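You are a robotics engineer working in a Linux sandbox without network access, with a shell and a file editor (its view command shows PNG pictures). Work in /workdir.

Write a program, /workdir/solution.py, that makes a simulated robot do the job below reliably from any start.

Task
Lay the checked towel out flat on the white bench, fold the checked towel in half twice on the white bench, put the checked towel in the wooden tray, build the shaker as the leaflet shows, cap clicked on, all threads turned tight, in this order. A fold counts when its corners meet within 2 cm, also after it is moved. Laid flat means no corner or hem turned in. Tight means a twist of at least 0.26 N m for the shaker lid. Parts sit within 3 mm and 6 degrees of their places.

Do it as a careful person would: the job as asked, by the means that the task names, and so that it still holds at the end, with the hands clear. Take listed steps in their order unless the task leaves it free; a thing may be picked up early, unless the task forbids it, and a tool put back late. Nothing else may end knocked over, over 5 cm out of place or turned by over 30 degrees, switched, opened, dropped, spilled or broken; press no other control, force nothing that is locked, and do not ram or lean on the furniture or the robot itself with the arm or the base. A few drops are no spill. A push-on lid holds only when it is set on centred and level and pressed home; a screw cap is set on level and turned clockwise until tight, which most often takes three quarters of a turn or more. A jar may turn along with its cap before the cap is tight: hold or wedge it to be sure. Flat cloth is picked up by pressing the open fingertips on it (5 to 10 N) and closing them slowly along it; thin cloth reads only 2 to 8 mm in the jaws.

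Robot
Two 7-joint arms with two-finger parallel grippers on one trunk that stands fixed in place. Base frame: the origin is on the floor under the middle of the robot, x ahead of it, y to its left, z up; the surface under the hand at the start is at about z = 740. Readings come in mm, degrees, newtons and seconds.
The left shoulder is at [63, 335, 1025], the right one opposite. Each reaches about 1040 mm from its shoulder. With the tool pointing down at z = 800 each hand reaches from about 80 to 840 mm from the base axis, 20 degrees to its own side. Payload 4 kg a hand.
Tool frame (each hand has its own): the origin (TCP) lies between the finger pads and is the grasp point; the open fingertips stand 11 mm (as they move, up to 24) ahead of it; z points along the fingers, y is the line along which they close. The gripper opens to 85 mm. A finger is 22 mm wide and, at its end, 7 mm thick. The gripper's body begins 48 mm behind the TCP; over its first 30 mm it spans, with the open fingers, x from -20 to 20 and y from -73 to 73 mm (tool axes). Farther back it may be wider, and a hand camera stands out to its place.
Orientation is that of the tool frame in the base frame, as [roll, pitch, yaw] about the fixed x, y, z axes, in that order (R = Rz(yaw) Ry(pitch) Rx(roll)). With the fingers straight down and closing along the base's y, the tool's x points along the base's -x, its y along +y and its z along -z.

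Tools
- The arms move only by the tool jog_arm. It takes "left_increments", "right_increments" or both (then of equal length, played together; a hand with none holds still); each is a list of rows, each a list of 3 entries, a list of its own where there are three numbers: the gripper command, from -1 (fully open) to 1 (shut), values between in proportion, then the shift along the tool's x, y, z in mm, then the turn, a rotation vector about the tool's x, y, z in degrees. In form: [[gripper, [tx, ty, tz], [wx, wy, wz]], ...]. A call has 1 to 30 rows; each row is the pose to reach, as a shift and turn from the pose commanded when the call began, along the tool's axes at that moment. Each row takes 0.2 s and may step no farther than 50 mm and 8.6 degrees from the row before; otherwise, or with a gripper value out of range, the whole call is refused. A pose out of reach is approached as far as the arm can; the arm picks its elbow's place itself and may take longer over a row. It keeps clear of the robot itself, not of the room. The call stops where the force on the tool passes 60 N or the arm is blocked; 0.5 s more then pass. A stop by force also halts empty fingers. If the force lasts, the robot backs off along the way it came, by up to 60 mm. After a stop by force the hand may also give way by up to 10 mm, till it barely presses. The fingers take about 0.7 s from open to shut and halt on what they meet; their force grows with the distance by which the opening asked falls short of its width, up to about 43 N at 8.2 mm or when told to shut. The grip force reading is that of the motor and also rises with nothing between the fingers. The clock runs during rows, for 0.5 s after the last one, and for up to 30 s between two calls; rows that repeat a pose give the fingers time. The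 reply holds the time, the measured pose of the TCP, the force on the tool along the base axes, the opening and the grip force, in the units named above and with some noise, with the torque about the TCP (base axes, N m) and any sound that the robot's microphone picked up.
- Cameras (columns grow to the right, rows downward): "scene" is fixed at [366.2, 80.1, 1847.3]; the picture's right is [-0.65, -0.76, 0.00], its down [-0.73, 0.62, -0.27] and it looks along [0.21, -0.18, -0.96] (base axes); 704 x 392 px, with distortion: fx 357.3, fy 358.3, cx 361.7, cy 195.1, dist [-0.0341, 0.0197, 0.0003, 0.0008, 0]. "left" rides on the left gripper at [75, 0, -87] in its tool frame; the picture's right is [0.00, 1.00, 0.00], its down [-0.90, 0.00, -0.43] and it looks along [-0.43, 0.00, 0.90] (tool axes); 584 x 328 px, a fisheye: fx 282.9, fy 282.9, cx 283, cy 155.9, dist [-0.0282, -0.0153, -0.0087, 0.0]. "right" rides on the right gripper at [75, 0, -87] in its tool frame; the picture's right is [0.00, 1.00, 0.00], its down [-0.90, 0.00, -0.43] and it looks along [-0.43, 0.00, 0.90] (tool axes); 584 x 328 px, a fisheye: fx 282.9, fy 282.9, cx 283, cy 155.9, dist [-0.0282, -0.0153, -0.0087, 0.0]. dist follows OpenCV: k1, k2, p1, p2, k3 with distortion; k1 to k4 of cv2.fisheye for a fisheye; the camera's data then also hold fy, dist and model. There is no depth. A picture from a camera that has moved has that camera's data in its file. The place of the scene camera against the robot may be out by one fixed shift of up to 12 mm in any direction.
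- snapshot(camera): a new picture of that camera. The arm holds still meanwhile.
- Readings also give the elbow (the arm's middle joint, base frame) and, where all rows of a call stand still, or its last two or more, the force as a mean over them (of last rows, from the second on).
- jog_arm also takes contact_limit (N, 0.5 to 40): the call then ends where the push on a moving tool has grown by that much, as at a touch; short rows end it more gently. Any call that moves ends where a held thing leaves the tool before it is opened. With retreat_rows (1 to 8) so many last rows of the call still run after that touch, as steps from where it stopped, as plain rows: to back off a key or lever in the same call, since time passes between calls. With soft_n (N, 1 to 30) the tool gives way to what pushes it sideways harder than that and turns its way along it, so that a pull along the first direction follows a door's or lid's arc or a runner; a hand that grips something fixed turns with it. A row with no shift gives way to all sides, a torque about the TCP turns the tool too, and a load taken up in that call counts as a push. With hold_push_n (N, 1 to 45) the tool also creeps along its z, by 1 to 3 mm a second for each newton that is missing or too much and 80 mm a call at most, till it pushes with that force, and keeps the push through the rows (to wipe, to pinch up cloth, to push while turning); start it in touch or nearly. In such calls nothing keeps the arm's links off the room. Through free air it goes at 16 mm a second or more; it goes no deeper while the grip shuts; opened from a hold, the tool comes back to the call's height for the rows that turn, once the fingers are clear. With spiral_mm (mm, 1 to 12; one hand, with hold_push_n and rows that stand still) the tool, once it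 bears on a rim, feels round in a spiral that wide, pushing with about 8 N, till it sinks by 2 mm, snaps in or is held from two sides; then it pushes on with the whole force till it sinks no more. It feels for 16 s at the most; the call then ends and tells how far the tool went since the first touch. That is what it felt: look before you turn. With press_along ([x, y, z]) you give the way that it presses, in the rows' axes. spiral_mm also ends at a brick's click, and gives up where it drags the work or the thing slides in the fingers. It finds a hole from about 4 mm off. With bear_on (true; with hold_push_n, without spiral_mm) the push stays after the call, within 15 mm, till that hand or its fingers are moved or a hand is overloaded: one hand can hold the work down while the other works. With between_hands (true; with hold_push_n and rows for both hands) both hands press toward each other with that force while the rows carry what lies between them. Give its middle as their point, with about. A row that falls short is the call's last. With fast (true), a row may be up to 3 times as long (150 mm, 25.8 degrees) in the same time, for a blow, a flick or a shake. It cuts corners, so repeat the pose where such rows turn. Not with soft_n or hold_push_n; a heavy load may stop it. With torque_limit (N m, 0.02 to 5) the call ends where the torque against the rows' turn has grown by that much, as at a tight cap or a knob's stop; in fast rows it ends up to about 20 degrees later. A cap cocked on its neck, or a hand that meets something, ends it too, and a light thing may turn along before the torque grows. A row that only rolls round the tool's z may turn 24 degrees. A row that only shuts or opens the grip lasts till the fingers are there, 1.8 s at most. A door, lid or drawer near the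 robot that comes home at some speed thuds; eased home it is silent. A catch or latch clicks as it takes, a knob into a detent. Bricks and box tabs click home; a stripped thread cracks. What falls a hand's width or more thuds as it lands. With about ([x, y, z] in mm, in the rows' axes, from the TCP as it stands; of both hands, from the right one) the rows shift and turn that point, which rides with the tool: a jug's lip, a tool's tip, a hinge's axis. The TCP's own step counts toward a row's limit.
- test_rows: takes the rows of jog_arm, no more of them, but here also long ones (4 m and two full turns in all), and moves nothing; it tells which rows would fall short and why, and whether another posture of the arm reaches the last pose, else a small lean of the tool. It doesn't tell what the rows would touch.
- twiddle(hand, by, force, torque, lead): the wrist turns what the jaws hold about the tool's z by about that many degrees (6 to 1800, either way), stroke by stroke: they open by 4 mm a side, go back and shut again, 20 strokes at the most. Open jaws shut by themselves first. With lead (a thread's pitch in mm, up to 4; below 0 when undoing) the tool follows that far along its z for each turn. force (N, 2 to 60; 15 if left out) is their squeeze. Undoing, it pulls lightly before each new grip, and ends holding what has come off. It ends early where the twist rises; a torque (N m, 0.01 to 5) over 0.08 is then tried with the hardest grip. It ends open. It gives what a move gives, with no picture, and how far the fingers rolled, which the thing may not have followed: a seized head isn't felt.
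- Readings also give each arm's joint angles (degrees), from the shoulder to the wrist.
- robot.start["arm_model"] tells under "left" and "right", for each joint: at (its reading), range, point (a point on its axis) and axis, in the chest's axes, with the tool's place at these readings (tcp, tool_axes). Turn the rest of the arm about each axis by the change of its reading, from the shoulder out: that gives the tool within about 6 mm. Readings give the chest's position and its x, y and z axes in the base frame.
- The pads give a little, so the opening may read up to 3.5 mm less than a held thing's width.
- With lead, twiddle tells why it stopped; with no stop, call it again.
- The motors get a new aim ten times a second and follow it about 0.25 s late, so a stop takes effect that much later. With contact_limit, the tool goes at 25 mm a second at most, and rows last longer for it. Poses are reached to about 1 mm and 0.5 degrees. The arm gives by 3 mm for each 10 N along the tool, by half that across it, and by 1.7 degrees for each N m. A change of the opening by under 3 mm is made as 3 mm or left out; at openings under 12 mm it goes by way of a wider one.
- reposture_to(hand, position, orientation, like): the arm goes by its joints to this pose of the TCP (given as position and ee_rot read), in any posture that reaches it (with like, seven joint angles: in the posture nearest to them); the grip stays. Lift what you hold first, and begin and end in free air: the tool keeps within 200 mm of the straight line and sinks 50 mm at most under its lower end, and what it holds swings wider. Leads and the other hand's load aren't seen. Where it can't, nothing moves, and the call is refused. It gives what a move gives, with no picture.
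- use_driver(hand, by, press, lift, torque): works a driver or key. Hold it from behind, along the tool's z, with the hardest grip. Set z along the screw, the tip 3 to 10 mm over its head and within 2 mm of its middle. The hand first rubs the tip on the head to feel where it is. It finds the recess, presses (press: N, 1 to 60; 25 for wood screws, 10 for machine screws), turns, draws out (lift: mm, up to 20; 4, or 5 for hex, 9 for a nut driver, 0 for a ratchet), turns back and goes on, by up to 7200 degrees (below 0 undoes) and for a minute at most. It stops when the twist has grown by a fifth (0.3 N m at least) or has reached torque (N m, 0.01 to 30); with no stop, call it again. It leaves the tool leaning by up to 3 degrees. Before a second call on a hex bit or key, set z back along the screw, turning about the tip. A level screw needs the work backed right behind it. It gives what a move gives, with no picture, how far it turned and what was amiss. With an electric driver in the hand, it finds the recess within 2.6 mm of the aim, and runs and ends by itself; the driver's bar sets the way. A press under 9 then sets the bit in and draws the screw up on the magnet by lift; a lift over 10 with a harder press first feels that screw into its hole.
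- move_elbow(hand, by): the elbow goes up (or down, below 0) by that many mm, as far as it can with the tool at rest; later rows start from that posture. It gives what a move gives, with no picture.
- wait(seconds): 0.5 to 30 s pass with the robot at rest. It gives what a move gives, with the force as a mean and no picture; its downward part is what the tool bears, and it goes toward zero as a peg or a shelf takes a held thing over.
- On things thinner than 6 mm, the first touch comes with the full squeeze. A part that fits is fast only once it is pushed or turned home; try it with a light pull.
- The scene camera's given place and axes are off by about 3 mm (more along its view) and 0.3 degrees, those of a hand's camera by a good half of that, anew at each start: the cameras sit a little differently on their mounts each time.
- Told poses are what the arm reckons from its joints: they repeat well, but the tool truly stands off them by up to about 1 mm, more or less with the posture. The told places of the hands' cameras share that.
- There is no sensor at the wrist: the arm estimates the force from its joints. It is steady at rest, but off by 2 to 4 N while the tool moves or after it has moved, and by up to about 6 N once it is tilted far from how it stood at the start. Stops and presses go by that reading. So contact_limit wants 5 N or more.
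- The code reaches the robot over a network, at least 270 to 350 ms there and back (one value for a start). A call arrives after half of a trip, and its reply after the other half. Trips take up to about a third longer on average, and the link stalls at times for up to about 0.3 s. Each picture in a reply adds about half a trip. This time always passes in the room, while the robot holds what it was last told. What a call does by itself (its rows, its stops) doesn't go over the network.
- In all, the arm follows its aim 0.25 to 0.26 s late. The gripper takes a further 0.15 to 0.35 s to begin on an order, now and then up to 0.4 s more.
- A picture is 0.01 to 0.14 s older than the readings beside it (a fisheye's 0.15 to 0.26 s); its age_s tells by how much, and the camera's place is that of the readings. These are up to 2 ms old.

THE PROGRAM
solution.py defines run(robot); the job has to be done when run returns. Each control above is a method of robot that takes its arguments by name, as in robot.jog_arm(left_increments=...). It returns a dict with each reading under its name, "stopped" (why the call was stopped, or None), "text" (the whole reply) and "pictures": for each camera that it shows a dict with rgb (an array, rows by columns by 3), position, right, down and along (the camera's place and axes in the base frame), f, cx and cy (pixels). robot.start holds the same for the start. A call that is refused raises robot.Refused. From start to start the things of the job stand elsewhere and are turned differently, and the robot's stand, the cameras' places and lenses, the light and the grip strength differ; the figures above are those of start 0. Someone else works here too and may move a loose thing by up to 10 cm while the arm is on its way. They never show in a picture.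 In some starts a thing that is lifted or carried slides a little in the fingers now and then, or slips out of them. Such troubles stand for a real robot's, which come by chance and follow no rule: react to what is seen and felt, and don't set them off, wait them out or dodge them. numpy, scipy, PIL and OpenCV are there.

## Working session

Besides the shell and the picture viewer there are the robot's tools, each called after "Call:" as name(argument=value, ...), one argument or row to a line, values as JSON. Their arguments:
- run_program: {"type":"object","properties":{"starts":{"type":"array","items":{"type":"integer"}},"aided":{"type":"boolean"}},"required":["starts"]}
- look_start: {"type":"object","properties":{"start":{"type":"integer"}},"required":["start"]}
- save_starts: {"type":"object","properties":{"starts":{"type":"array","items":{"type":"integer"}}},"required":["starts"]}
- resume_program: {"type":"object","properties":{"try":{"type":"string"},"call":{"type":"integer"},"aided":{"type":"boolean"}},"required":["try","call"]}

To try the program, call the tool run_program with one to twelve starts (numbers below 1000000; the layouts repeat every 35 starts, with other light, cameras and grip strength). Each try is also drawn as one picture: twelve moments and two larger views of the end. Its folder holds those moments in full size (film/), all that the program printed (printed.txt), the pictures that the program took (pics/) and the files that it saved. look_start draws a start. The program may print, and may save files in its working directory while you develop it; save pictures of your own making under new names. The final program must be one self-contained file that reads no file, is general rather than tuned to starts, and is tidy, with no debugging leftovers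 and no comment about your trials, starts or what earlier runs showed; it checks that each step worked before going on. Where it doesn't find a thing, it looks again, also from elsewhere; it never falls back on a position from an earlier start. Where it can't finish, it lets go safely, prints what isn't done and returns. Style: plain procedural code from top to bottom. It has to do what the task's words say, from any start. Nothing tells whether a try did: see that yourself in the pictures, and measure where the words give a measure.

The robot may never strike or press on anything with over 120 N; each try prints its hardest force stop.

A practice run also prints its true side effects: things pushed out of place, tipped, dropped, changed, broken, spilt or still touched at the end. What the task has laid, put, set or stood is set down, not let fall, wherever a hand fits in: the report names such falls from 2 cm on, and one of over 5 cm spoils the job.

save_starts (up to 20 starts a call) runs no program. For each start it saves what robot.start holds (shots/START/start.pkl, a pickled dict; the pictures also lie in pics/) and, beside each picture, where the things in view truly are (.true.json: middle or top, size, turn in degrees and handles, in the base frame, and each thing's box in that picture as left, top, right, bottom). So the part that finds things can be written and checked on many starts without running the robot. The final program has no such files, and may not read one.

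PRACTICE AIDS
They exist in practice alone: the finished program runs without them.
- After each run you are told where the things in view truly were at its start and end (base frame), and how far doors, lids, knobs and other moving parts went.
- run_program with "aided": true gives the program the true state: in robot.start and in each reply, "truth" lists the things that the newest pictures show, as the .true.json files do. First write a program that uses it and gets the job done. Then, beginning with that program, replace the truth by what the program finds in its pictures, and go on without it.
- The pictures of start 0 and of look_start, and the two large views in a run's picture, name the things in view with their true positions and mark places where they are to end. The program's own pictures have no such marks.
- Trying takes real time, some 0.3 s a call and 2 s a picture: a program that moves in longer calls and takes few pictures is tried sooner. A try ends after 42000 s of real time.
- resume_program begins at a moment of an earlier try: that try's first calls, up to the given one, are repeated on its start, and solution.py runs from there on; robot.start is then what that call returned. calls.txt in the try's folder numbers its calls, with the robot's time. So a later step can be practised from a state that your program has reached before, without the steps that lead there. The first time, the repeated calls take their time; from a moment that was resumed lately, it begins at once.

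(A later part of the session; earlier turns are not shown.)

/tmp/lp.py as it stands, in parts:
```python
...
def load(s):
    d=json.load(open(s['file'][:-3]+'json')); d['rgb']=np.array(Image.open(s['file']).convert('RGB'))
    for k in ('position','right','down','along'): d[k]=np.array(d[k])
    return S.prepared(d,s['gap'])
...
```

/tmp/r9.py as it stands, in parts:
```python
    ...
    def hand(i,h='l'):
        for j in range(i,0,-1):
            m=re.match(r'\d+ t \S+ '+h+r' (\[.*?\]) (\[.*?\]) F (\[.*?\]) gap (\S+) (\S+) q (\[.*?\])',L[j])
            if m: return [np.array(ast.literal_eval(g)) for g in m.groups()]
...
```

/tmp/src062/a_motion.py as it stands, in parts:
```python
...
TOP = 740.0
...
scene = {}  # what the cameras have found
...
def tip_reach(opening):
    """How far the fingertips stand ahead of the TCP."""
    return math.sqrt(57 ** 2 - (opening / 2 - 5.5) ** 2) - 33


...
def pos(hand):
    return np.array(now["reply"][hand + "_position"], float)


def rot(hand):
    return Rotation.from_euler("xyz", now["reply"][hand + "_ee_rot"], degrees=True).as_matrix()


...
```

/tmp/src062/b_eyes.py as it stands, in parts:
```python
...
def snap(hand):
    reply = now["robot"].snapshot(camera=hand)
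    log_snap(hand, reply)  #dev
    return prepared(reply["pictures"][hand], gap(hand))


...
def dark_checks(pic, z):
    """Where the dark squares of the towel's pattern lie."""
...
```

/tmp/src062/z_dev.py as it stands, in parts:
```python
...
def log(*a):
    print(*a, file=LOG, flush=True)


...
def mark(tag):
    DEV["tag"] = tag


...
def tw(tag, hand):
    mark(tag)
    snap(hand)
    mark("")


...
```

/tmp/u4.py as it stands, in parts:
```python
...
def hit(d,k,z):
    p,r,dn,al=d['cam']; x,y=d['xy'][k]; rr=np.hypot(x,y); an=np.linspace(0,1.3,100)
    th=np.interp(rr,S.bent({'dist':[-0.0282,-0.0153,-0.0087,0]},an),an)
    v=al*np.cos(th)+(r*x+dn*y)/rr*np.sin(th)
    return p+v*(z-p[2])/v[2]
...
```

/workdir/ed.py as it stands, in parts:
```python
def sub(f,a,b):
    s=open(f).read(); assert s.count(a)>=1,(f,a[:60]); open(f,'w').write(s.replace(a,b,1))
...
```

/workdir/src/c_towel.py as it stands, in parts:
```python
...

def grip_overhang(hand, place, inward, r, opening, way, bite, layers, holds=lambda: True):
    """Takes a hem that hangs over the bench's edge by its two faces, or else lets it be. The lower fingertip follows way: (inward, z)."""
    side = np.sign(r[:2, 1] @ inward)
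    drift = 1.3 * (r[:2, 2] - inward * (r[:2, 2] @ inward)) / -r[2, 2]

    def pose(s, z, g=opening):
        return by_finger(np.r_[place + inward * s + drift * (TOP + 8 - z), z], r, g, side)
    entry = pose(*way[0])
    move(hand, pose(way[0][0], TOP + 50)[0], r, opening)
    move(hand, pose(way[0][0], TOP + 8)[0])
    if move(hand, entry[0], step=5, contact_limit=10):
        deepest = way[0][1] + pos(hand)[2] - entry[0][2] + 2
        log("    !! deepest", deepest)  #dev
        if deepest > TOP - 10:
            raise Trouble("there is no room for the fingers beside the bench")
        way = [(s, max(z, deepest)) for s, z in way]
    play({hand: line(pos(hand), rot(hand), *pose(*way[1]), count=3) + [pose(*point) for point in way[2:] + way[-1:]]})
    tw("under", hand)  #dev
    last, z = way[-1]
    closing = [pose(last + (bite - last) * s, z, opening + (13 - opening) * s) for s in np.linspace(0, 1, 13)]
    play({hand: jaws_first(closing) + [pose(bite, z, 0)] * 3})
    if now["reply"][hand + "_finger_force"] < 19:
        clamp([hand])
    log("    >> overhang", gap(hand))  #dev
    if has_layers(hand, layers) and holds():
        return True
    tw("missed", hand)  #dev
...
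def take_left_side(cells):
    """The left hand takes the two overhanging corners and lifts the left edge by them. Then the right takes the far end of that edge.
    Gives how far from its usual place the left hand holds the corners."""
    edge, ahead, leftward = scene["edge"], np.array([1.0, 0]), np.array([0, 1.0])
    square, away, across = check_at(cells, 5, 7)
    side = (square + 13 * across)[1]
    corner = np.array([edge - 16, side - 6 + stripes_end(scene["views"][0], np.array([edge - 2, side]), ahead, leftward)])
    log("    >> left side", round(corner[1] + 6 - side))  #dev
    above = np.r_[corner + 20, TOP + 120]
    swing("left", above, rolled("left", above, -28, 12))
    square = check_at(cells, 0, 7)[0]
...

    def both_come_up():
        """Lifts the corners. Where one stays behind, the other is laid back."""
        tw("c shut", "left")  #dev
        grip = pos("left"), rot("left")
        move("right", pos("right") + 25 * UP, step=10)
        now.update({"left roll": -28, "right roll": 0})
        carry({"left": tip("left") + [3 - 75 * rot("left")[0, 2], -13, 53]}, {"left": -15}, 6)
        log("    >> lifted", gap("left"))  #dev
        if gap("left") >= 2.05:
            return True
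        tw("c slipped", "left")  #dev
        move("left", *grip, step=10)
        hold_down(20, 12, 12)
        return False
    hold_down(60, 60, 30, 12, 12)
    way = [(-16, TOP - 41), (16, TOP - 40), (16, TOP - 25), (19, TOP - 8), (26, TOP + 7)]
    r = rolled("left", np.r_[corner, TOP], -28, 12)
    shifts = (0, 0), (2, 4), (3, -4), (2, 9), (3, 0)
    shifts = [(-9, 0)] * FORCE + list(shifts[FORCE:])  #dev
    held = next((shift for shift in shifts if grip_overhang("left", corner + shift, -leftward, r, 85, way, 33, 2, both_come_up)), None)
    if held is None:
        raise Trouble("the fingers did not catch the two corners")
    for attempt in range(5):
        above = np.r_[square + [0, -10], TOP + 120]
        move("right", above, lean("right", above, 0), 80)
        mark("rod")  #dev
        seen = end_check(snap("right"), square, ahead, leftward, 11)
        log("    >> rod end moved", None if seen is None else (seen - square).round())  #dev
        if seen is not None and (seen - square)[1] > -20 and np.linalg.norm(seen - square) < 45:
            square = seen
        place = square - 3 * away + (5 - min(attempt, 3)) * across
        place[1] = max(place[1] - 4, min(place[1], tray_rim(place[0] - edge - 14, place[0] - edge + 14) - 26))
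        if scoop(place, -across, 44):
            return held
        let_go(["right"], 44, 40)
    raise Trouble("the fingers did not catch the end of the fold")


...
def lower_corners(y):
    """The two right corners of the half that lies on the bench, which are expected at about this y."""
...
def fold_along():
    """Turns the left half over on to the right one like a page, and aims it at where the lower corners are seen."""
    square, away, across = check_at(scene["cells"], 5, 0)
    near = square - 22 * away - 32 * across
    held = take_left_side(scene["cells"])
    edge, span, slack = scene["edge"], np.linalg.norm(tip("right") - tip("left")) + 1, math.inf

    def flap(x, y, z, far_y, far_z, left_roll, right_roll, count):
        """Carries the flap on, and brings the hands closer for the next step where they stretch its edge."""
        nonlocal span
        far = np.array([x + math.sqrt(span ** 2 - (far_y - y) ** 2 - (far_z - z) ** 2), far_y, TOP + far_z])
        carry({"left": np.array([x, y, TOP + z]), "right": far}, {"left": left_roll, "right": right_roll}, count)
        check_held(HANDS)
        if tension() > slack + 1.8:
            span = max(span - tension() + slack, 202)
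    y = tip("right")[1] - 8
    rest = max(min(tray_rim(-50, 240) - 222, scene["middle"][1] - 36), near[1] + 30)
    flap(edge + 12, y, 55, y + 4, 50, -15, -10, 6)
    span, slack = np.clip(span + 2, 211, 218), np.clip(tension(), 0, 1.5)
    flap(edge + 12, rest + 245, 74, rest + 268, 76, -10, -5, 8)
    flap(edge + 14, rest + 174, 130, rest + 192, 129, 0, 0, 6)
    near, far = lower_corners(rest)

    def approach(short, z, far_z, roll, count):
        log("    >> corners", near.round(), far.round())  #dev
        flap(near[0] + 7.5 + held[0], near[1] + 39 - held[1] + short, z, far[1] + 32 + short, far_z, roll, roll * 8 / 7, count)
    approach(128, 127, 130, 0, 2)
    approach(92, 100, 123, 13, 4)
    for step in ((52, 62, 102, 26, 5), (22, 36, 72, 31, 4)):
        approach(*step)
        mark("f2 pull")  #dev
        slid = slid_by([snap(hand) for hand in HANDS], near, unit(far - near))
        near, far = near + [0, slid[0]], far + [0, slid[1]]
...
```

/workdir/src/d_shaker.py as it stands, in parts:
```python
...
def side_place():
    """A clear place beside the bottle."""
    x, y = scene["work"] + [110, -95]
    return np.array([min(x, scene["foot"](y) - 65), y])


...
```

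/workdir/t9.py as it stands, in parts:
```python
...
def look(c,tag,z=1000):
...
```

```bash
cd /workdir && cat /tmp/u1.py /tmp/u3.py /tmp/u4.py /tmp/u5.py; cat /tmp/lp.py; sed -n 220,392p src/b_eyes.py
```

```text
import sys,pickle; sys.path.insert(0,'/tmp')
from lp import *
from scipy.spatial.transform import Rotation
import os
def tool(s,q,h='l'):
    p,e=s['hands'][h][:2]; R=Rotation.from_euler('xyz',e,degrees=True).as_matrix(); return (q-p)@R
rows=[]
for f in sorted(glob.glob('/workdir/runs/0[456]*/log.txt')):
    r=f.split('/')[-2]
    if int(r[:3])<46 or not os.path.isdir(f[:-7]+'pics'): continue
    try:
        ss=snaps(r); k=[i for i,s in enumerate(ss) if s['tag']=='c shut'][-1]
        u=[s for s in ss[:k] if s['tag']=='under'][-1]; c=ss[k]; t=get(ss,'f2 top'); p=get(ss,'packet',0,'right'); la=get(ss,'f2 laid')
    except Exception as e: continue
    if u['file'] is None: continue
    n=sum(s['tag']=='under' for s in ss[:k])
    L=open(f).read()
    seg=L[L.index('>> left side'):L.index('TW c shut')]
    recl='grip_overhang/clamp' in seg
    aim=la['hands']['l'][0]-(la['c'][1]+la['c'][2])/2
    pk=(p['c'][0]+p['c'][3]-p['c'][1]-p['c'][2])/2
    rows.append(dict(r=r,u=u,uA=tool(u,u['c'][0]),uD=tool(u,u['c'][3]),cA=tool(c,c['c'][0]),cD=tool(c,c['c'][3]),tA=tool(t,t['c'][0]),tD=tool(t,t['c'][3]),n=n,recl=recl,aim=aim,pk=pk,gap=c['gap']))
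pickle.dump(rows,open('/tmp/u1.pkl','wb'))
I=lambda v:' '.join(f'{a:4.0f}' for a in v)
for d in sorted(rows,key=lambda d:-(d['tA']+d['tD'])[2]): print(d['r'][:3]+d['r'][9:].rjust(5),d['n'],'RC' if d['recl'] else '  ',d['gap'],'|u',I(d['uA']),I(d['uD']),'|c',I(d['cA']),I(d['cD']),'|t',I(d['tA']),I(d['tD']),'|pk',I(d['pk'][:2]),'aim',I(d['aim'][:2]))
import sys,pickle; sys.path.insert(0,'/tmp')
from lp import *
from scipy.spatial.transform import Rotation
rows=[d for d in pickle.load(open('/tmp/u1.pkl','rb')) if d['r'] not in('046_start27',)]
def blob(pic,c,rad=30):
    g=np.log(pic['rgb'].mean(-1)+0.03)
    like=cv2.GaussianBlur(cv2.morphologyEx(g,cv2.MORPH_CLOSE,np.ones((35,35)))-g,(0,0),5)
    y,x=np.indices(g.shape); m=np.hypot(x-c[0],y-c[1])<rad
    j=np.where(m,like,-9).argmax(); return np.array([x.flat[j],y.flat[j]],float)
G=[(225,155),(205,90),(148,205),(115,110)]
a=[]
for d in rows:
    s=d['u']; pic=load(s); d['uv']=np.array([blob(pic,c) for c in G])
    im=cv2.imread(s['file'])
    for p in d['uv']: cv2.circle(im,(int(p[0]),int(p[1])),3,(0,0,255),-1)
    a.append(cv2.resize(im[40:290,40:290],None,fx=0.5,fy=0.5,interpolation=cv2.INTER_AREA))
    d['xy']=(d['uv']-[pic['cx'],pic['cy']])/pic['f']
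    d['cam']=pic['position'],pic['right'],pic['down'],pic['along']
mont(a,12)
pickle.dump(rows,open('/tmp/u3.pkl','wb'))
print(np.median([d['uv'] for d in rows],0),np.std([d['uv'] for d in rows],0))
import sys,pickle; sys.path.insert(0,'/tmp')
from lp import *
from scipy.spatial.transform import Rotation
rows=[d for d in pickle.load(open('/tmp/u3.pkl','rb')) if d['r'] not in('047_start5',)]
def hit(d,k,z):
    p,r,dn,al=d['cam']; x,y=d['xy'][k]; rr=np.hypot(x,y); an=np.linspace(0,1.3,100)
    th=np.interp(rr,S.bent({'dist':[-0.0282,-0.0153,-0.0087,0]},an),an)
    v=al*np.cos(th)+(r*x+dn*y)/rr*np.sin(th)
    return p+v*(z-p[2])/v[2]
X={}
def add(k,v): X.setdefault(k,[]).append(v)
for d in rows:
    p,e=d['u']['hands']['l'][:2]; R=Rotation.from_euler('xyz',e,degrees=True).as_matrix()
    f=p+R[:,2]*S.tip_reach(85)+R[:,1]*42.5
    a,b=hit(d,0,750)-f,hit(d,1,750)-f
    for k,v in (('ax',a[0]),('ay',a[1]),('bx',b[0]),('by',b[1])): add(k,v)
    t=(d['tA']+d['tD'])/2
    add('tx',t[0]); add('tz',t[2]); add('rx',d['pk'][0]-d['aim'][0]); add('ry',d['pk'][1]-d['aim'][1]); add('px',d['pk'][0]); add('py',d['pk'][1]); add('pitch',R[0,2]); add('rc',d['recl']); add('gap',d['gap'])
X={k:np.array(v,float) for k,v in X.items()}
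for k in X: print(k,X[k].mean().round(1),X[k].std().round(1))
def reg(y,xs):
    A=np.c_[[X[k]-X[k].mean() for k in xs]].T; A=np.c_[A,np.ones(len(A))]; w=np.linalg.lstsq(A,X[y],rcond=None)[0]
    print(y,'~',dict(zip(xs+['1'],w.round(2).tolist())),'res',(X[y]-A@w).std().round(2),'of',X[y].std().round(2))
for y in ('tx','tz','rx','ry','px','py'):
    for xs in (['ax','ay'],['bx','by'],['ax','ay','bx','by'],['ax','ay','bx','by','gap','rc']): reg(y,xs)
o=np.argsort(X['ay']+X['by'])
for i in list(o[:12])+list(o[-14:]): print(rows[i]['r'],*[f"{k} {X[k][i]:5.1f}" for k in ('ax','ay','bx','by','tx','tz','px','py')])
exec(open('/tmp/u4.py').read().split("X={}")[0])
X={}
def add(k,v): X.setdefault(k,[]).append(v)
keep=[]
for d in rows:
    if int(d['r'][:3])<int(sys.argv[1]): continue
    L=open(f"/workdir/runs/{d['r']}/log.txt").read(); ss=snaps(d['r'])
    cs=re.findall(r'>> corners \[(.*?)\] \[(.*?)\]',L)
    if not cs or not [s for s in ss if s['tag']=='end']: continue
    keep.append(d)
    near,far=[np.array([float(v) for v in c.split()]) for c in cs[0]]
    nl,fl=[np.array([float(v) for v in c.split()]) for c in cs[-1]]
    t=get(ss,'f2 top'); h=t['hands']['l'][0]; hr=t['hands']['r'][0]
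    add('nx',near[0]-h[0]); add('ny',near[1]-h[1]); add('fx',far[0]-hr[0]); add('fy',far[1]-h[1]); add('span',hr[0]-h[0]); add('slid',nl[1]-near[1])
    add('Bx',t['c'][1][0]-h[0]); add('By',t['c'][1][1]-h[1])
    p,e=d['u']['hands']['l'][:2]; R=Rotation.from_euler('xyz',e,degrees=True).as_matrix()
    f=p+R[:,2]*S.tip_reach(85)+R[:,1]*42.5
    a,b=hit(d,0,750)-f,hit(d,1,750)-f
    for k,v in (('ax',a[0]),('ay',a[1]),('bx',b[0]),('by',b[1])): add(k,v)
    tt=(d['tA']+d['tD'])/2
    add('tx',tt[0]); add('tz',tt[2]); add('px',d['pk'][0]); add('py',d['pk'][1]); add('gap',d['gap']); add('run',int(d['r'][:3]))
    add('edge',float(re.search(r'>> scene \[.*?\] (\S+)',L)[1]))
    ang=np.radians(float(re.findall(r'TR \[.*?\] (\S+)',L)[-1])); R=np.array([[np.cos(ang),np.sin(ang)],[-np.sin(ang),np.cos(ang)]])
    e=get(ss,'end')['c']; v=R@((e[0]+e[3]-e[1]-e[2])/2)[:2]; add('ex',v[0]); add('ey',v[1])
    d['e']=np.c_[(e-e[1])[:,:2]@R.T,e[:,2]]; d['p']=get(ss,'packet',0,'right')['c']
X={k:np.array(v,float) for k,v in X.items()}
print(len(keep),{k:(float(X[k].mean().round(1)),float(X[k].std().round(1))) for k in X})
def reg(y,xs,show=True):
    A=np.c_[[X[k]-X[k].mean() for k in xs]].T; A=np.c_[A,np.ones(len(A))]; w=np.linalg.lstsq(A,X[y],rcond=None)[0]
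    H=np.einsum('ij,ji->i',A,np.linalg.pinv(A)); loo=(X[y]-A@w)/(1-H)
    if show: print(y,'~',dict(zip(xs+['1'],w.round(2).tolist())),'res',(X[y]-A@w).std().round(2),'loo',loo.std().round(2),'of',X[y].std().round(2))
    return loo
if __name__=='__main__':
  for y in ('tz','px','py'):
    for xs in (['nx','ny'],['Bx','By'],['nx','ny','fx','fy','span'],['bx','by'],['ax','ay'],['bx','by','nx','ny'],['bx','by','ny'],['bx','by','nx','ny','slid'],['bx','by','nx','ny','fy','span','slid']): reg(y,xs)
  for e in (230,280,330,380): m=abs(X['edge']-e)<20; print(e,m.sum(),(X['ex']-X['px'])[m].mean().round(1),(X['ex']-X['px'])[m].std().round(1),(X['ey']-X['py'])[m].mean().round(1),X['px'][m].mean().round(1),X['py'][m].mean().round(1))
import sys,glob,json,re,ast,numpy as np,cv2
from PIL import Image
sys.path.insert(0,'/workdir')
import final_062 as S
def snaps(run):
    """[(tag, hand, gap, file, corners, hands)]"""
    fs=sorted(glob.glob(f'/workdir/runs/{run}/pics/*.png'))[3:]
    L=open(f'/workdir/runs/{run}/log.txt').read().split('\n')
    out=[]; hands={}
    for i,l in enumerate(L):
        m=re.match(r'\d+ t \S+ (\w) (\[.*?\]) (\[.*?\]) F (\[.*?\]) gap (\S+) (\S+) q',l)
        if m: hands[m[1]]=[np.array(ast.literal_eval(g)) for g in m.groups()[1:]]
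        m=re.match(r'\d+ snap (\w+) (\S+) ?(.*)',l)
        if m:
            c=None
            for k in L[i+1:i+12]:
                if re.match(r'\d',k): break
                if ' TW ' in k: c=np.array(ast.literal_eval(re.search(r'\[\[.*\]\]',k)[0]),float)
            out.append(dict(tag=m[3].strip(),hand=m[1],gap=float(m[2]),file=fs[len(out)] if len(out)<len(fs) else None,c=c,hands=dict(hands)))
    return out
def load(s):
    d=json.load(open(s['file'][:-3]+'json')); d['rgb']=np.array(Image.open(s['file']).convert('RGB'))
    for k in ('position','right','down','along'): d[k]=np.array(d[k])
    return S.prepared(d,s['gap'])
def raw(s,sc=1):
    im=cv2.resize(cv2.imread(s['file']),None,fx=sc,fy=sc); p=load(s)
    if s['c'] is not None:
      for n,q in zip('ABCD',s['c']):
        uv=(S.project(p,q)*sc).astype(int); cv2.circle(im,tuple(int(v) for v in uv),2,(0,0,255),-1); cv2.putText(im,n,(int(uv[0]),int(uv[1])),0,0.45,(0,0,255),1)
    cv2.putText(im,s['file'].split('/')[-3][-4:]+' '+s['tag'],(5,15),0,0.5,(0,255,255),1)
    return im
def mont(a,cols):
    a=list(a)
    while len(a)%cols: a.append(a[0]*0)
    cv2.imwrite('/tmp/v.png',np.vstack([np.hstack(a[i:i+cols]) for i in range(0,len(a),cols)]))
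def get(ss,tag,k=0,hand='left'):
    return [s for s in ss if s['tag']==tag and s['hand']==hand][k]
def lattice(pics, z):
    """The largest patch of dark squares in rows and columns: {(row, column): place}, rows counted from the far one, columns from the right."""
    dots = []
    for pic in pics:
        for p in dark_checks(pic, z):
            twin = [k for k, q in enumerate(dots) if np.linalg.norm(p - q) < 14]
            if twin:
                dots[twin[0]] = (dots[twin[0]] + p) / 2
            else:
                dots.append(p)
    dots = np.array(dots).reshape(-1, 2)
    best, tried = {}, set()
    for seed in range(len(dots)):
        d = dots - dots[seed]
        d = d[abs(np.linalg.norm(d, axis=1) - PITCH) < 5]
        if seed in tried or len(d) != 4:
            continue
        axes = np.array([d[d[:, 0].argmax()], d[d[:, 1].argmax()]])
        if abs(np.linalg.det(axes)) < 0.85 * PITCH ** 2 or axes[0, 0] < 0.85 * PITCH:
            continue
        cells, used, todo = {(0, 0): dots[seed]}, {seed}, [(0, 0)]
        for i, j in todo:
            for step in ((1, 0), (-1, 0), (0, 1), (0, -1)):
                cell = (i + step[0], j + step[1])
                miss = np.linalg.norm(dots - cells[i, j] - step @ axes, axis=1)
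                k = miss.argmin()
                if cell not in cells and k not in used and miss[k] < 11:
                    cells[cell] = dots[k]
                    used.add(k)
                    todo.append(cell)
        tried |= used
        best = max(best, cells, key=len)
    if len(best) < 12:
        return {}
    index = np.array(list(best))
    right = max(range(index[:, 1].min(), index[:, 1].max()), key=lambda j: ((index[:, 1] >= j) & (index[:, 1] < j + 8)).sum() + 2 * (index[:, 1] == j).sum())
    far = max((i for i in index[:, 0] if (index[:, 0] == i).sum() >= 5), default=index[:, 0].max())
    return {(far - i, j - right): p for (i, j), p in best.items() if i <= far and 0 <= j - right < 8}


def check_at(cells, row, column):
    """The place of a square, reckoned from the nearest ones seen, and the towel's two directions there."""
    index, places = np.array(list(cells), float), np.array(list(cells.values()))
    away = abs(index - [row, column]) @ [1, 1.5]
    weight = 1 / (1 + away[:, None] ** 2 / 9)
    axes = np.linalg.lstsq(np.c_[index, np.ones(len(index))] * weight, places * weight, rcond=None)[0][:2]
    k = away.argmin()
    return places[k] + ([row, column] - index[k]) @ axes, -unit(axes[0]), unit(axes[1])


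def towel_outline(pics, centre, half):
    """Points of the bench that the towel covers."""
    points = grid(centre, half, TOP + 3, 2.0)
    dots = np.array([p for pic in pics for p in dark_checks(pic, TOP + 3)]).reshape(-1, 2)
    apart = np.linalg.norm(dots[:, None] - dots, axis=-1)
    dots = dots[(abs(apart - PITCH) < 6).sum(1) >= 2]
    cover = np.zeros(points.shape[:2], np.uint8)
    for i, j in np.int32((dots - points[0, 0, :2]) / 2):
        cv2.circle(cover, (j, i), 15, 1, -1)
    count, labels, stats, _ = cv2.connectedComponentsWithStats(cover)
    if count < 2 or stats[1:, 4].max() < 5000:
        return None
    return points[labels == 1 + stats[1:, 4].argmax()][:, :2]


def line_strength(pics, origin, angle, xs, ys):
    """For lines across the bench at these distances from origin: the share of each that shows an edge."""
    x, y = np.meshgrid(xs, ys, indexing="ij")
    points = np.r_[origin, TOP] + x[..., None] * heading(angle) + y[..., None] * heading(angle + 90)
    shares = []
    for pic in pics:
        shade = cv2.GaussianBlur(np.log(sample(pic, points) + 0.1), (3, 5), 0)
        step = abs(np.gradient(shade, axis=0)).max(-1) / (xs[1] - xs[0])
        seen = np.isfinite(step)
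        shares.append((np.where(seen, np.tanh(step / 0.03), 0).sum(1), seen.sum(1)))
    return sum(s[0] for s in shares) / np.maximum(sum(s[1] for s in shares), len(ys) / 2)


def front_edge(pics, y, near, far):
    """The x of the bench's front edge, between near and far: the last clear edge that runs right across."""
    found = []
    for pic in pics:
        xs = np.arange(near, far, 1.0)
        share = line_strength([pic], (0, y), 0, xs, np.arange(-130, 131, 3.0))
        if share.max() > 0.6:
            k = np.flatnonzero(share > 0.85 * share.max())[-1]
            weight = np.maximum(share - 0.7 * share.max(), 0) * (abs(xs - xs[k]) < 9)
            found.append(weight @ xs / weight.sum())
    return np.mean(found) if found and np.ptp(found) < 12 else None


def leaflet_foot(pics, y, near, far):
    """The first long edge behind the work: a function that gives its x at any y."""
    xs = np.arange(near, far, 2.0)
    turns = np.arange(-24, 25, 1.5)
    share = np.array([line_strength(pics, (0, y) + heading(0)[:2] * near, a, xs - near, np.arange(-150, 151, 5.0)) for a in turns])
    if share.max() < 0.33:
        return lambda at: far + 0 * at
    best = (np.diff(share) ** 2).sum(1).argmax()
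    x = xs[np.flatnonzero(share[best] > 0.5 * share.max())[0]]
    a = math.radians(turns[best])
    return lambda at: near + (x - near) / math.cos(a) - math.tan(a) * (at - y)


def tray_pose(pics, centre, edge):
    """The middle of the tray and the heading of its long side."""
    points = grid(centre, 360, TOP + 20, 4.0)
    likes = np.array([sample(pic, points, hue(pic, "tray")) for pic in pics])
    seen = np.isfinite(likes) & (points[..., 0] > edge + 15)
    like = np.where(seen, 2 * likes - 1, 0).sum(0) / np.maximum(seen.sum(0), 1)
    plate = grid((0, 0), 200, 0, 4.0)
    best = (0,)
    for angle in np.arange(-45, 45, 1.5):
        out = np.maximum(abs(plate @ heading(angle)) - 145, abs(plate @ heading(angle + 90)) - 110)
        kernel = np.clip(-out / 2, -1, 1) * (out < 16) * np.where(out < -16, 0.3, 1)
        score = cv2.filter2D(np.float32(like), -1, np.float32(kernel / abs(kernel).sum()), borderType=cv2.BORDER_CONSTANT)
        i, j = np.unravel_index(score.argmax(), score.shape)
        best = max(best, (score[i, j], angle, i, j))
    return (points[best[2:]][:2], best[1]) if best[0] > 0.3 else None


def hem_reach(pics, cells):
    """How far the stripes run on beyond the far row of squares, column by column."""
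    reach = []
    for column in range(8):
        p, u, w = check_at(cells, 0, column)
        points = np.array([[np.r_[p + u * k + w * s, TOP + 3] for s in range(-16, 17, 2)] for k in range(10, 48, 2)])
        pic = max(pics, key=lambda q: (np.isfinite(sample(q, points)).sum(), -np.linalg.norm(q["position"][:2] - p)))
        grey = sample(pic, points).mean(-1)
        sides = grey[:, -3:].mean(1) if column < 7 else grey[:, :3].mean(1)
        ended = grey[:, 5:12].min(1) > 0.8 * np.minimum(sides, grey[:, :3].mean(1))
        reach.append(8 + 2 * np.argmax(np.r_[ended[:-2] & ended[2:], True]))
    return np.array(reach)


def end_check(pic, guess, along, across, slack=6):
    """The square near guess that lies farthest along and across."""
    dots = [p for p in dark_checks(pic, TOP + 4) if np.linalg.norm(p - guess) < 125]
    paired = [p for p in dots if np.linalg.norm(p - guess) < 75
              and any(abs(np.linalg.norm(p - q) - PITCH) < slack and (p - q) @ along > 30 for q in dots)]
    return max(paired, key=lambda p: p @ (along + across), default=None)


def stripes_end(pic, start, along, outward):
    """How far outward from a line along the towel's side its first cross stripe ends; 0 where that does not show."""
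    offsets = np.arange(-18, 22.0)
    points = np.array([[np.r_[start + along * k + outward * s, TOP + 3] for s in offsets] for k in np.arange(0, 60, 1.5)])
    grey = cv2.blur(np.log(sample(pic, points).mean(-1) + 0.05), (1, 3))
    dips = np.nan_to_num(np.minimum(grey[:-14], grey[14:]) - grey[7:-7]).max(0)
    striped = np.flatnonzero((dips[:-1] > 0.16) & (dips[1:] > 0.16))
    return offsets[striped[-1] + 1] if len(striped) and striped[-1] < len(offsets) - 3 else 0


def side_line(pic, start, along, outward):
    """How far outward from start the thin dark line of the towel's side runs, seen from close by."""
    offsets, best = np.arange(-20, 24, 0.5), (0, 0)
    for slope in np.arange(-0.2, 0.21, 0.04):
        points = np.array([[np.r_[start + along * k + outward * (s + slope * k), TOP + 3] for s in offsets] for k in np.arange(0, 50, 1.5)])
        grey = np.log(sample(pic, points).mean(-1) + 0.05)
        inner, middle, outer = grey[:, :-8], grey[:, 4:-4], grey[:, 8:]
        like = np.clip(np.minimum(inner, outer) - middle, -0.1, 0.1) + 0.3 * np.clip(outer - inner, -0.2, 0.2)
        score = np.nansum(like, 0) / np.maximum(np.isfinite(like).sum(0), 10)
        best = max(best, (score.max(), offsets[4 + score.argmax()]))
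    return best[1]


def checks_shift(pics, place, expected):
    """How far the squares about this place have moved from one picture to the other, if that is near what is expected."""
    before, after = (np.reshape(dark_checks(pic, TOP + 9), (-1, 2)) for pic in pics)
    steps = (after[:, None] - before[np.linalg.norm(before - place, axis=1) < 90]).reshape(-1, 2)
    steps = steps[np.linalg.norm(steps - expected, axis=1) < 18]
    log("    >> shift", np.round(expected), len(steps), np.median(steps, 0).round() if len(steps) else None)  #dev
    return np.median(steps, 0) if len(steps) >= 2 else np.array(expected)
```

```bash
cd /workdir && cat > /tmp/u6.py <<'EOF'
exec(open('/tmp/u4.py').read().split("X={}")[0])
out=[]
for d in rows:
    s=d['u']; pic=load(s)
    p,e=d['u']['hands']['l'][:2]; R=Rotation.from_euler('xyz',e,degrees=True).as_matrix()
    f=(p+R[:,2]*S.tip_reach(85)+R[:,1]*42.5)[:2]
    b=hit(d,1,750)[:2]-f; a=hit(d,0,750)[:2]-f
    dots=np.reshape(S.dark_checks(pic,750),(-1,2))-f
    k=np.linalg.norm(dots-[61,57],axis=1).argmin() if len(dots) else None
    print(d['r'],b.round(1),a.round(1),len(dots),None if k is None else (dots[k]-b).round(1))
EOF
python3 /tmp/u6.py | tail -75; grep -n "^TOP" src/*.py
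```

```text
046_start23 [63.4 57.1] [25.9 55.3] 10 [-0.1 -0. ]
046_start28 [61.5 57.8] [26.5 54.9] 10 [-0.3 -0.7]
046_start3 [58.4 55.1] [23.  52.2] 11 [-0.  -0.4]
046_start33 [62.2 55.4] [25.4 52.4] 12 [ 0.  -0.7]
046_start9 [61.2 57.9] [24.9 55.9] 9 [-0.3 -0.1]
047_start1 [61.8 59. ] [25.8 55.9] 10 [ 0.1 -0.9]
047_start10 [65.9 58.7] [27.2 53. ] 12 [ 0.2 -0.4]
047_start11 [59.2 51.6] [22.5 49.4] 10 [-0.2  0.3]
047_start12 [60.  59.2] [23.3 56.8] 10 [ 0.1 -0.5]
047_start13 [61.6 56.9] [26.1 53.1] 10 [ 0.1 -0.6]
047_start27 [62.8 59.4] [27.1 55.9] 11 [ 0.  -0.2]
047_start30 [61.9 57.8] [22.6 51.8] 10 [ 0.1 -0.4]
047_start4 [60.4 55.7] [24.2 54.4] 12 [0.1 0.4]
047_start6 [59.2 56.6] [22.8 53.8] 9 [-0.2 -0.2]
047_start7 [61.1 54. ] [24.  51.7] 9 [-0.1  0.1]
047_start8 [61.8 59.6] [25.1 57.9] 10 [-0.1  0.4]
048_start0 [62.5 56.8] [25.2 50.1] 10 [0.1 0. ]
048_start1 [61.5 57.4] [24.5 53.7] 11 [ 0.2 -0.7]
048_start12 [60.2 58.6] [23.7 56. ] 8 [ 0.  -0.9]
048_start13 [62.9 58.6] [27.5 55.8] 11 [ 0.2 -0.8]
048_start18 [60.9 55.7] [23.7 53.1] 12 [-0.2 -0.5]
048_start20 [59.1 55.1] [22.3 52.7] 10 [-0.3 -0.4]
048_start24 [61.4 57.5] [25.6 54.6] 11 [-0.1 -0.3]
048_start34 [59.5 55.8] [22.7 54.2] 11 [-0.3  0.2]
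048_start6 [57.9 53.9] [19.1 48.7] 9 [-0.2  0.4]
048_start8 [63.6 59. ] [27.1 57.3] 11 [0.  0.6]
048_start9 [62.3 54.2] [25.9 51.6] 9 [-0.3 -0.1]
051_start1120 [61.  55.4] [24. 52.] 11 [ 0.1 -0.1]
051_start1121 [62.2 53.9] [25.2 53. ] 10 [-0.4  0.4]
051_start1122 [62.2 52.7] [27.  50.2] 10 [ 0.2 -0. ]
051_start1123 [64.9 59.7] [28.2 57.1] 12 [ 0.4 -0.7]
051_start1124 [63.8 55.1] [23.3 53.3] 8 [-0.4  1. ]
051_start1125 [57.1 58.9] [20.7 56.5] 12 [-0.1 -0.4]
051_start1126 [62.5 61.2] [25.1 58.4] 9 [-0.1 -0.3]
051_start1127 [59.3 57.6] [24.  55.2] 10 [-0.  -0.2]
051_start1128 [60.3 55.2] [23.  49.9] 10 [ 0.1 -0.8]
051_start1129 [60.2 57.4] [23.9 52.4] 9 [-0.   0.7]
051_start1130 [64.  59.6] [26.8 56.5] 10 [-0.1 -0.9]
051_start1131 [60.  56.8] [24.7 54.2] 9 [0.  0.3]
052_start1129 [60.9 57.8] [24.8 55.6] 9 [0.1 0.5]
052_start1132 [66.4 56. ] [30.7 53.1] 11 [0.  0.6]
052_start1133 [66.2 58.2] [30.4 56.4] 10 [-0.   0.1]
052_start1134 [60.7 56. ] [21.9 52.9] 9 [-0.   0.7]
052_start1135 [60.3 58.6] [24.3 56.1] 12 [ 0.1 -1.1]
052_start1136 [61.3 56.1] [25.1 54.3] 10 [ 0.  -0.9]
052_start1137 [60.9 56. ] [24.7 53.8] 12 [0.  0.3]
052_start1138 [56.8 56. ] [19.8 53.7] 9 [-0.1 -0.1]
052_start1139 [57.9 55.3] [21.8 54.2] 10 [-0.1  0.3]
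052_start1140 [58.6 60. ] [22.5 57.9] 11 [-0.1 -0.1]
052_start1141 [60.5 57.1] [23.  51.6] 9 [ 0.7 -0.6]
052_start1142 [60.3 54.7] [22.1 49.3] 9 [ 0.2 -0.1]
053_start1143 [58.1 59.8] [22.  52.1] 12 [ 0.2 -0.6]
053_start1144 [61.8 60.3] [25.6 58.3] 10 [ 0.  -0.4]
053_start1145 [62.3 53.8] [25.9 52.5] 11 [-0.2 -0. ]
053_start1146 [59. 58.] [21.4 52.4] 11 [ 0.3 -0.8]
053_start1147 [61.2 56.6] [24.4 53.6] 11 [0.  0.1]
053_start1148 [61.1 54.9] [24.9 53.9] 12 [0.  0.5]
053_start1149 [61.2 56.2] [25.3 54.8] 11 [ 0.2 -0.4]
053_start1150 [62.9 58.5] [25.4 54.8] 12 [-0.1  0.1]
053_start1151 [61.1 56.7] [25.2 54.2] 11 [-0.2 -0.5]
053_start1152 [63.8 53.6] [24.7 50.5] 12 [-0.4  0.9]
053_start1153 [61.1 58.6] [24.8 56.2] 12 [ 0.1 -1. ]
053_start1154 [54.9 54.4] [17.5 49.1] 8 [-0.2  0.2]
061_start1149 [62.6 60.1] [25.3 58.5] 12 [-0.2 -0.4]
061_start1168 [66.4 59.2] [32.8 55.8] 10 [ 2.2 -1.4]
061_start1169 [58.7 59.3] [22.4 56.5] 11 [ 0.  -0.6]
061_start1170 [68.9 58.2] [35.8 57.7] 10 [4.3 0.2]
061_start2127 [65.4 59.6] [33.1 57.4] 11 [ 4.  -0.6]
061_start2129 [58.7 64.5] [21.9 63.2] 9 [0.1 0.4]
061_start2220 [65.1 61.2] [30.3 59. ] 11 [0.5 0.4]
061_start3023 [58.7 50.2] [20.8 49.1] 9 [-0.1  0.8]
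061_start3025 [58.6 64.2] [22.9 62.7] 9 [-0.1  0.8]
061_start3028 [67.  61.3] [35.4 57.3] 11 [ 3.7 -2.4]
061_start3040 [55.8 50.3] [19.6 47.4] 7 [-0.5 -0.4]
061_start3044 [57.9 53.5] [21.3 51.2] 10 [0.  0.3]
src/a_motion.py:10:TOP = 740.0
```

```bash
cd /workdir && python3 /tmp/u5.py 48 | tail -6; cat ed.py; cat src/variants.py; sed -n 1,251p src/a_motion.py | grep -n "def \|^[A-Z]" 
```

```text
py ~ {'bx': -0.86, 'by': -0.34, 'nx': -0.06, 'ny': -0.13, 'slid': 0.02, '1': 0.17} res 4.35 loo 4.97 of 5.25
py ~ {'bx': -0.97, 'by': -0.34, 'nx': 0.26, 'ny': 0.15, 'fy': -0.44, 'span': -0.05, 'slid': 0.02, '1': 0.17} res 4.18 loo 5.05 of 5.25
230 5 -6.2 3.3 0.4 -1.3 2.7
280 13 -3.2 0.9 -0.0 1.7 1.1
330 15 -2.2 1.8 0.3 1.1 -0.5
380 25 -2.2 2.6 -0.0 1.2 -0.4
def sub(f,a,b):
    s=open(f).read(); assert s.count(a)>=1,(f,a[:60]); open(f,'w').write(s.replace(a,b,1))
def between(f,a,b,new):
    s=open(f).read(); i=s.index(a); j=s.index(b,i); open(f,'w').write(s[:i]+new+s[j:])
A='/workdir/src/a_motion.py';C='/workdir/src/c_towel.py';B='/workdir/src/b_eyes.py';D='/workdir/src/d_shaker.py';Z='/workdir/src/z_dev.py'
CAP = 1e9
TOWEL_ONLY = False
VARIANTS = {}
10:TOP = 740.0
11:UP = np.array([0.0, 0.0, 1.0])
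12:HANDS = ("left", "right")
13:SHOULDER = {"left": np.array([63.0, 335.0, 1025.0]), "right": np.array([63.0, -335.0, 1025.0])}
14:UPRIGHT = (0, 0, 0)
27:def unit(v):
31:def heading(angle):
35:def bearing(v):
39:def left_of(v):
43:def turn(vector):
47:def turn_vector(r):
51:def down(yaw):
56:def yaw_across(direction, near):
61:def tip_reach(opening):
66:def wrist_span(hand, p, r):
70:def lean(hand, p, yaw, tilt=UPRIGHT, nearest=290):
80:def by_tips(hand, tips, yaw, tilt=UPRIGHT, opening=0):
86:def by_finger(point, r, opening, side):
91:def level_tilt(hand, tips, yaw):
97:def rolled(hand, tips, roll, least_pitch=0):
107:def line(p0, r0, p, r, opening, step=45, count=1):
114:def jaws_first(path):
119:def tool_pose(hand, angles):
128:def upright_posture(hand, p, r):
133:    def miss(angles):
149:def pos(hand):
153:def rot(hand):
157:def tip(hand, opening=0):
161:def gap(hand):
165:def here(hand, opening, shift=(0, 0, 0)):
169:def call(control, **arguments):
180:def rows_to(hand, path):
186:def play(paths, **options):
203:def move(hand, p, r=None, opening=None, step=45, **options):
208:def glide(goals):
213:def swing(hand, p, r, like=None):
224:def draw_elbow_in():
235:def jaws(hand, opening):
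239:def sink(hand, z, limit=6):
244:def bear(paths, newtons, **options):
250:def downward(hand):
```

```bash
cd /workdir && cat > /tmp/e1.py <<'EOF'
import sys; sys.path.insert(0,'/workdir')
from ed import *
sub(D,'return np.array([min(x, scene["foot"](y) - 65), y])','return np.array([min(max(x, 640), scene["foot"](y) - 80), y])')
sub(C,'def grip_overhang(hand, place, inward, r, opening, way, bite, layers, holds=lambda: True):','def grip_overhang(hand, place, inward, r, opening, way, bite, layers, look=lambda: None, holds=lambda: True):')
sub(C,'''    tw("under", hand)  #dev
''','''    mark("under")  #dev
    look()
''')
sub(C,'''    Gives how far from its usual place the left hand holds the corners."""''','''    Gives how far from their usual place the corners lie in the left hand."""''')
sub(C,'''    def both_come_up():''','''    def note_lie():
        """Looks where the corners lie on the lower finger, going by the second square in from them."""
        finger = pos("left") + rot("left") @ [0, 42.5, tip_reach(85)]
        offsets = np.reshape(dark_checks(snap("left"), TOP + 10), (-1, 2)) - finger[:2] - [61, 57]
        lie[:] = next((np.clip(offset, -7, 7) for offset in offsets if np.linalg.norm(offset) < 15), (0, 0))
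        log("    >> lie", lie.round(1))  #dev

    def both_come_up():''')
sub(C,'''    shifts = (0, 0), (2, 4), (3, -4), (2, 9), (3, 0)
''','''    shifts, lie = ((0, 0), (2, 4), (3, -4), (2, 9), (3, 0)), np.zeros(2)
''')
sub(C,'''    held = next((shift for shift in shifts if grip_overhang("left", corner + shift, -leftward, r, 85, way, 33, 2, both_come_up)), None)
    if held is None:
''','''    if not any(grip_overhang("left", corner + shift, -leftward, r, 85, way, 33, 2, note_lie, both_come_up) for shift in shifts):
''')
sub(C,'''            return held
''','''            return lie
''')
sub(C,'''    held = take_left_side(scene["cells"])
''','''    lie = take_left_side(scene["cells"])
''')
sub(C,'''    near, far = lower_corners(rest)

''','''    near, far = lower_corners(rest)
    ahead, aside = np.interp(edge, (230, 280), (11, 7.5)) - 1.1 * lie[0], 39 + lie @ [0.8, 0.4]

''')
sub(C,'flap(near[0] + 7.5 + held[0], near[1] + 39 - held[1] + short, z,','flap(near[0] + ahead, near[1] + aside + short, z,')
EOF
python3 /tmp/e1.py && python3 build.py dev && python3 /tmp/names.py | grep -v unused; diff -r /tmp/src062 src | grep -v pycache; grep -n "def mark\|def tw\|def log_snap" -A14 src/z_dev.py; grep -n "side_place" src/*.py
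```

```text
UNDEF cap_trial CAPS
1988 lines, longest 5734
diff -r /tmp/src062/c_towel.py src/c_towel.py
91c91
< def grip_overhang(hand, place, inward, r, opening, way, bite, layers, holds=lambda: True):
---
> def grip_overhang(hand, place, inward, r, opening, way, bite, layers, look=lambda: None, holds=lambda: True):
108c108,109
<     tw("under", hand)  #dev
---
>     mark("under")  #dev
>     look()
398c399
<     Gives how far from its usual place the left hand holds the corners."""
---
>     Gives how far from their usual place the corners lie in the left hand."""
413a415,421
>     def note_lie():
>         """Looks where the corners lie on the lower finger, going by the second square in from them."""
>         finger = pos("left") + rot("left") @ [0, 42.5, tip_reach(85)]
>         offsets = np.reshape(dark_checks(snap("left"), TOP + 10), (-1, 2)) - finger[:2] - [61, 57]
>         lie[:] = next((np.clip(offset, -7, 7) for offset in offsets if np.linalg.norm(offset) < 15), (0, 0))
>         log("    >> lie", lie.round(1))  #dev
> 
431c439
<     shifts = (0, 0), (2, 4), (3, -4), (2, 9), (3, 0)
---
>     shifts, lie = ((0, 0), (2, 4), (3, -4), (2, 9), (3, 0)), np.zeros(2)
433,434c441
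<     held = next((shift for shift in shifts if grip_overhang("left", corner + shift, -leftward, r, 85, way, 33, 2, both_come_up)), None)
<     if held is None:
---
>     if not any(grip_overhang("left", corner + shift, -leftward, r, 85, way, 33, 2, note_lie, both_come_up) for shift in shifts):
447c454
<             return held
---
>             return lie
483c490
<     held = take_left_side(scene["cells"])
---
>     lie = take_left_side(scene["cells"])
500a508
>     ahead, aside = np.interp(edge, (230, 280), (11, 7.5)) - 1.1 * lie[0], 39 + lie @ [0.8, 0.4]
504c512
<         flap(near[0] + 7.5 + held[0], near[1] + 39 - held[1] + short, z, far[1] + 32 + short, far_z, roll, roll * 8 / 7, count)
---
>         flap(near[0] + ahead, near[1] + aside + short, z, far[1] + 32 + short, far_z, roll, roll * 8 / 7, count)
diff -r /tmp/src062/d_shaker.py src/d_shaker.py
342c342
<     return np.array([min(x, scene["foot"](y) - 65), y])
---
>     return np.array([min(max(x, 640), scene["foot"](y) - 80), y])
30:def mark(tag):
31-    DEV["tag"] = tag
32-
33-
34:def log_snap(hand, reply):
35-    DEV["n"] += 1
36-    log(DEV["n"], "snap", hand, gap(hand), DEV["tag"])
37-    for t in reply.get("truth", []):
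38-        if t["name"] == "checked towel":
39-            log("   TW", DEV["tag"], DEV["n"], [[int(a) for a in c] for c in t["own_corners"]], t["lies_open"], t["top_z"])
40-        elif t["name"] in SHORT:
41-            log("   AT", SHORT[t["name"]], t["centre"], t["tilt"], t["yaw"], t["foot_top_z"])
42-        elif t["name"] == "shaker leaflet":
43-            log("   LF", t["centre"], t["yaw"], t["tilt"])
44-        elif t["name"] == "linen tray":
45-            log("   TR", t["top"], t["yaw"] + 90)
46-
47-
48:def tw(tag, hand):
49-    mark(tag)
50-    snap(hand)
51-    mark("")
52-
53-
54-def which(robot):
55-    st = robot.start
56-    v = np.array(st["left_position"][:2] + st["right_position"][:2] + list(st["pictures"]["scene"]["position"]) + list(st["pictures"]["right"]["position"]) + list(st["pictures"]["left"]["position"]))
57-    s = min(TAB, key=lambda s: np.linalg.norm(np.array(TAB[s]) - v))
58-    return s if np.linalg.norm(np.array(TAB[s]) - v) < 2 else None
59-
60-
61-def dump_towel():
62-    p = np.array([scene["edge"] + 200, scene["middle"][1] - 280, 1000])
src/d_shaker.py:339:def side_place():
src/d_shaker.py:347:    place, r = side_place(), turn(25 * UP) @ turn([0, -68, 0]) @ down(0)
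src/d_shaker.py:407:        elif by_wall(name) or name in ("lid", "cap") and np.linalg.norm(loose[name] - side_place()) > 20:
src/d_shaker.py:408:            set_down(name, grip, side_place())
src/d_shaker.py:418:            set_down(name, grip, side_place())
src/z_dev.py:98:            set_down(name, grip, side_place())
```

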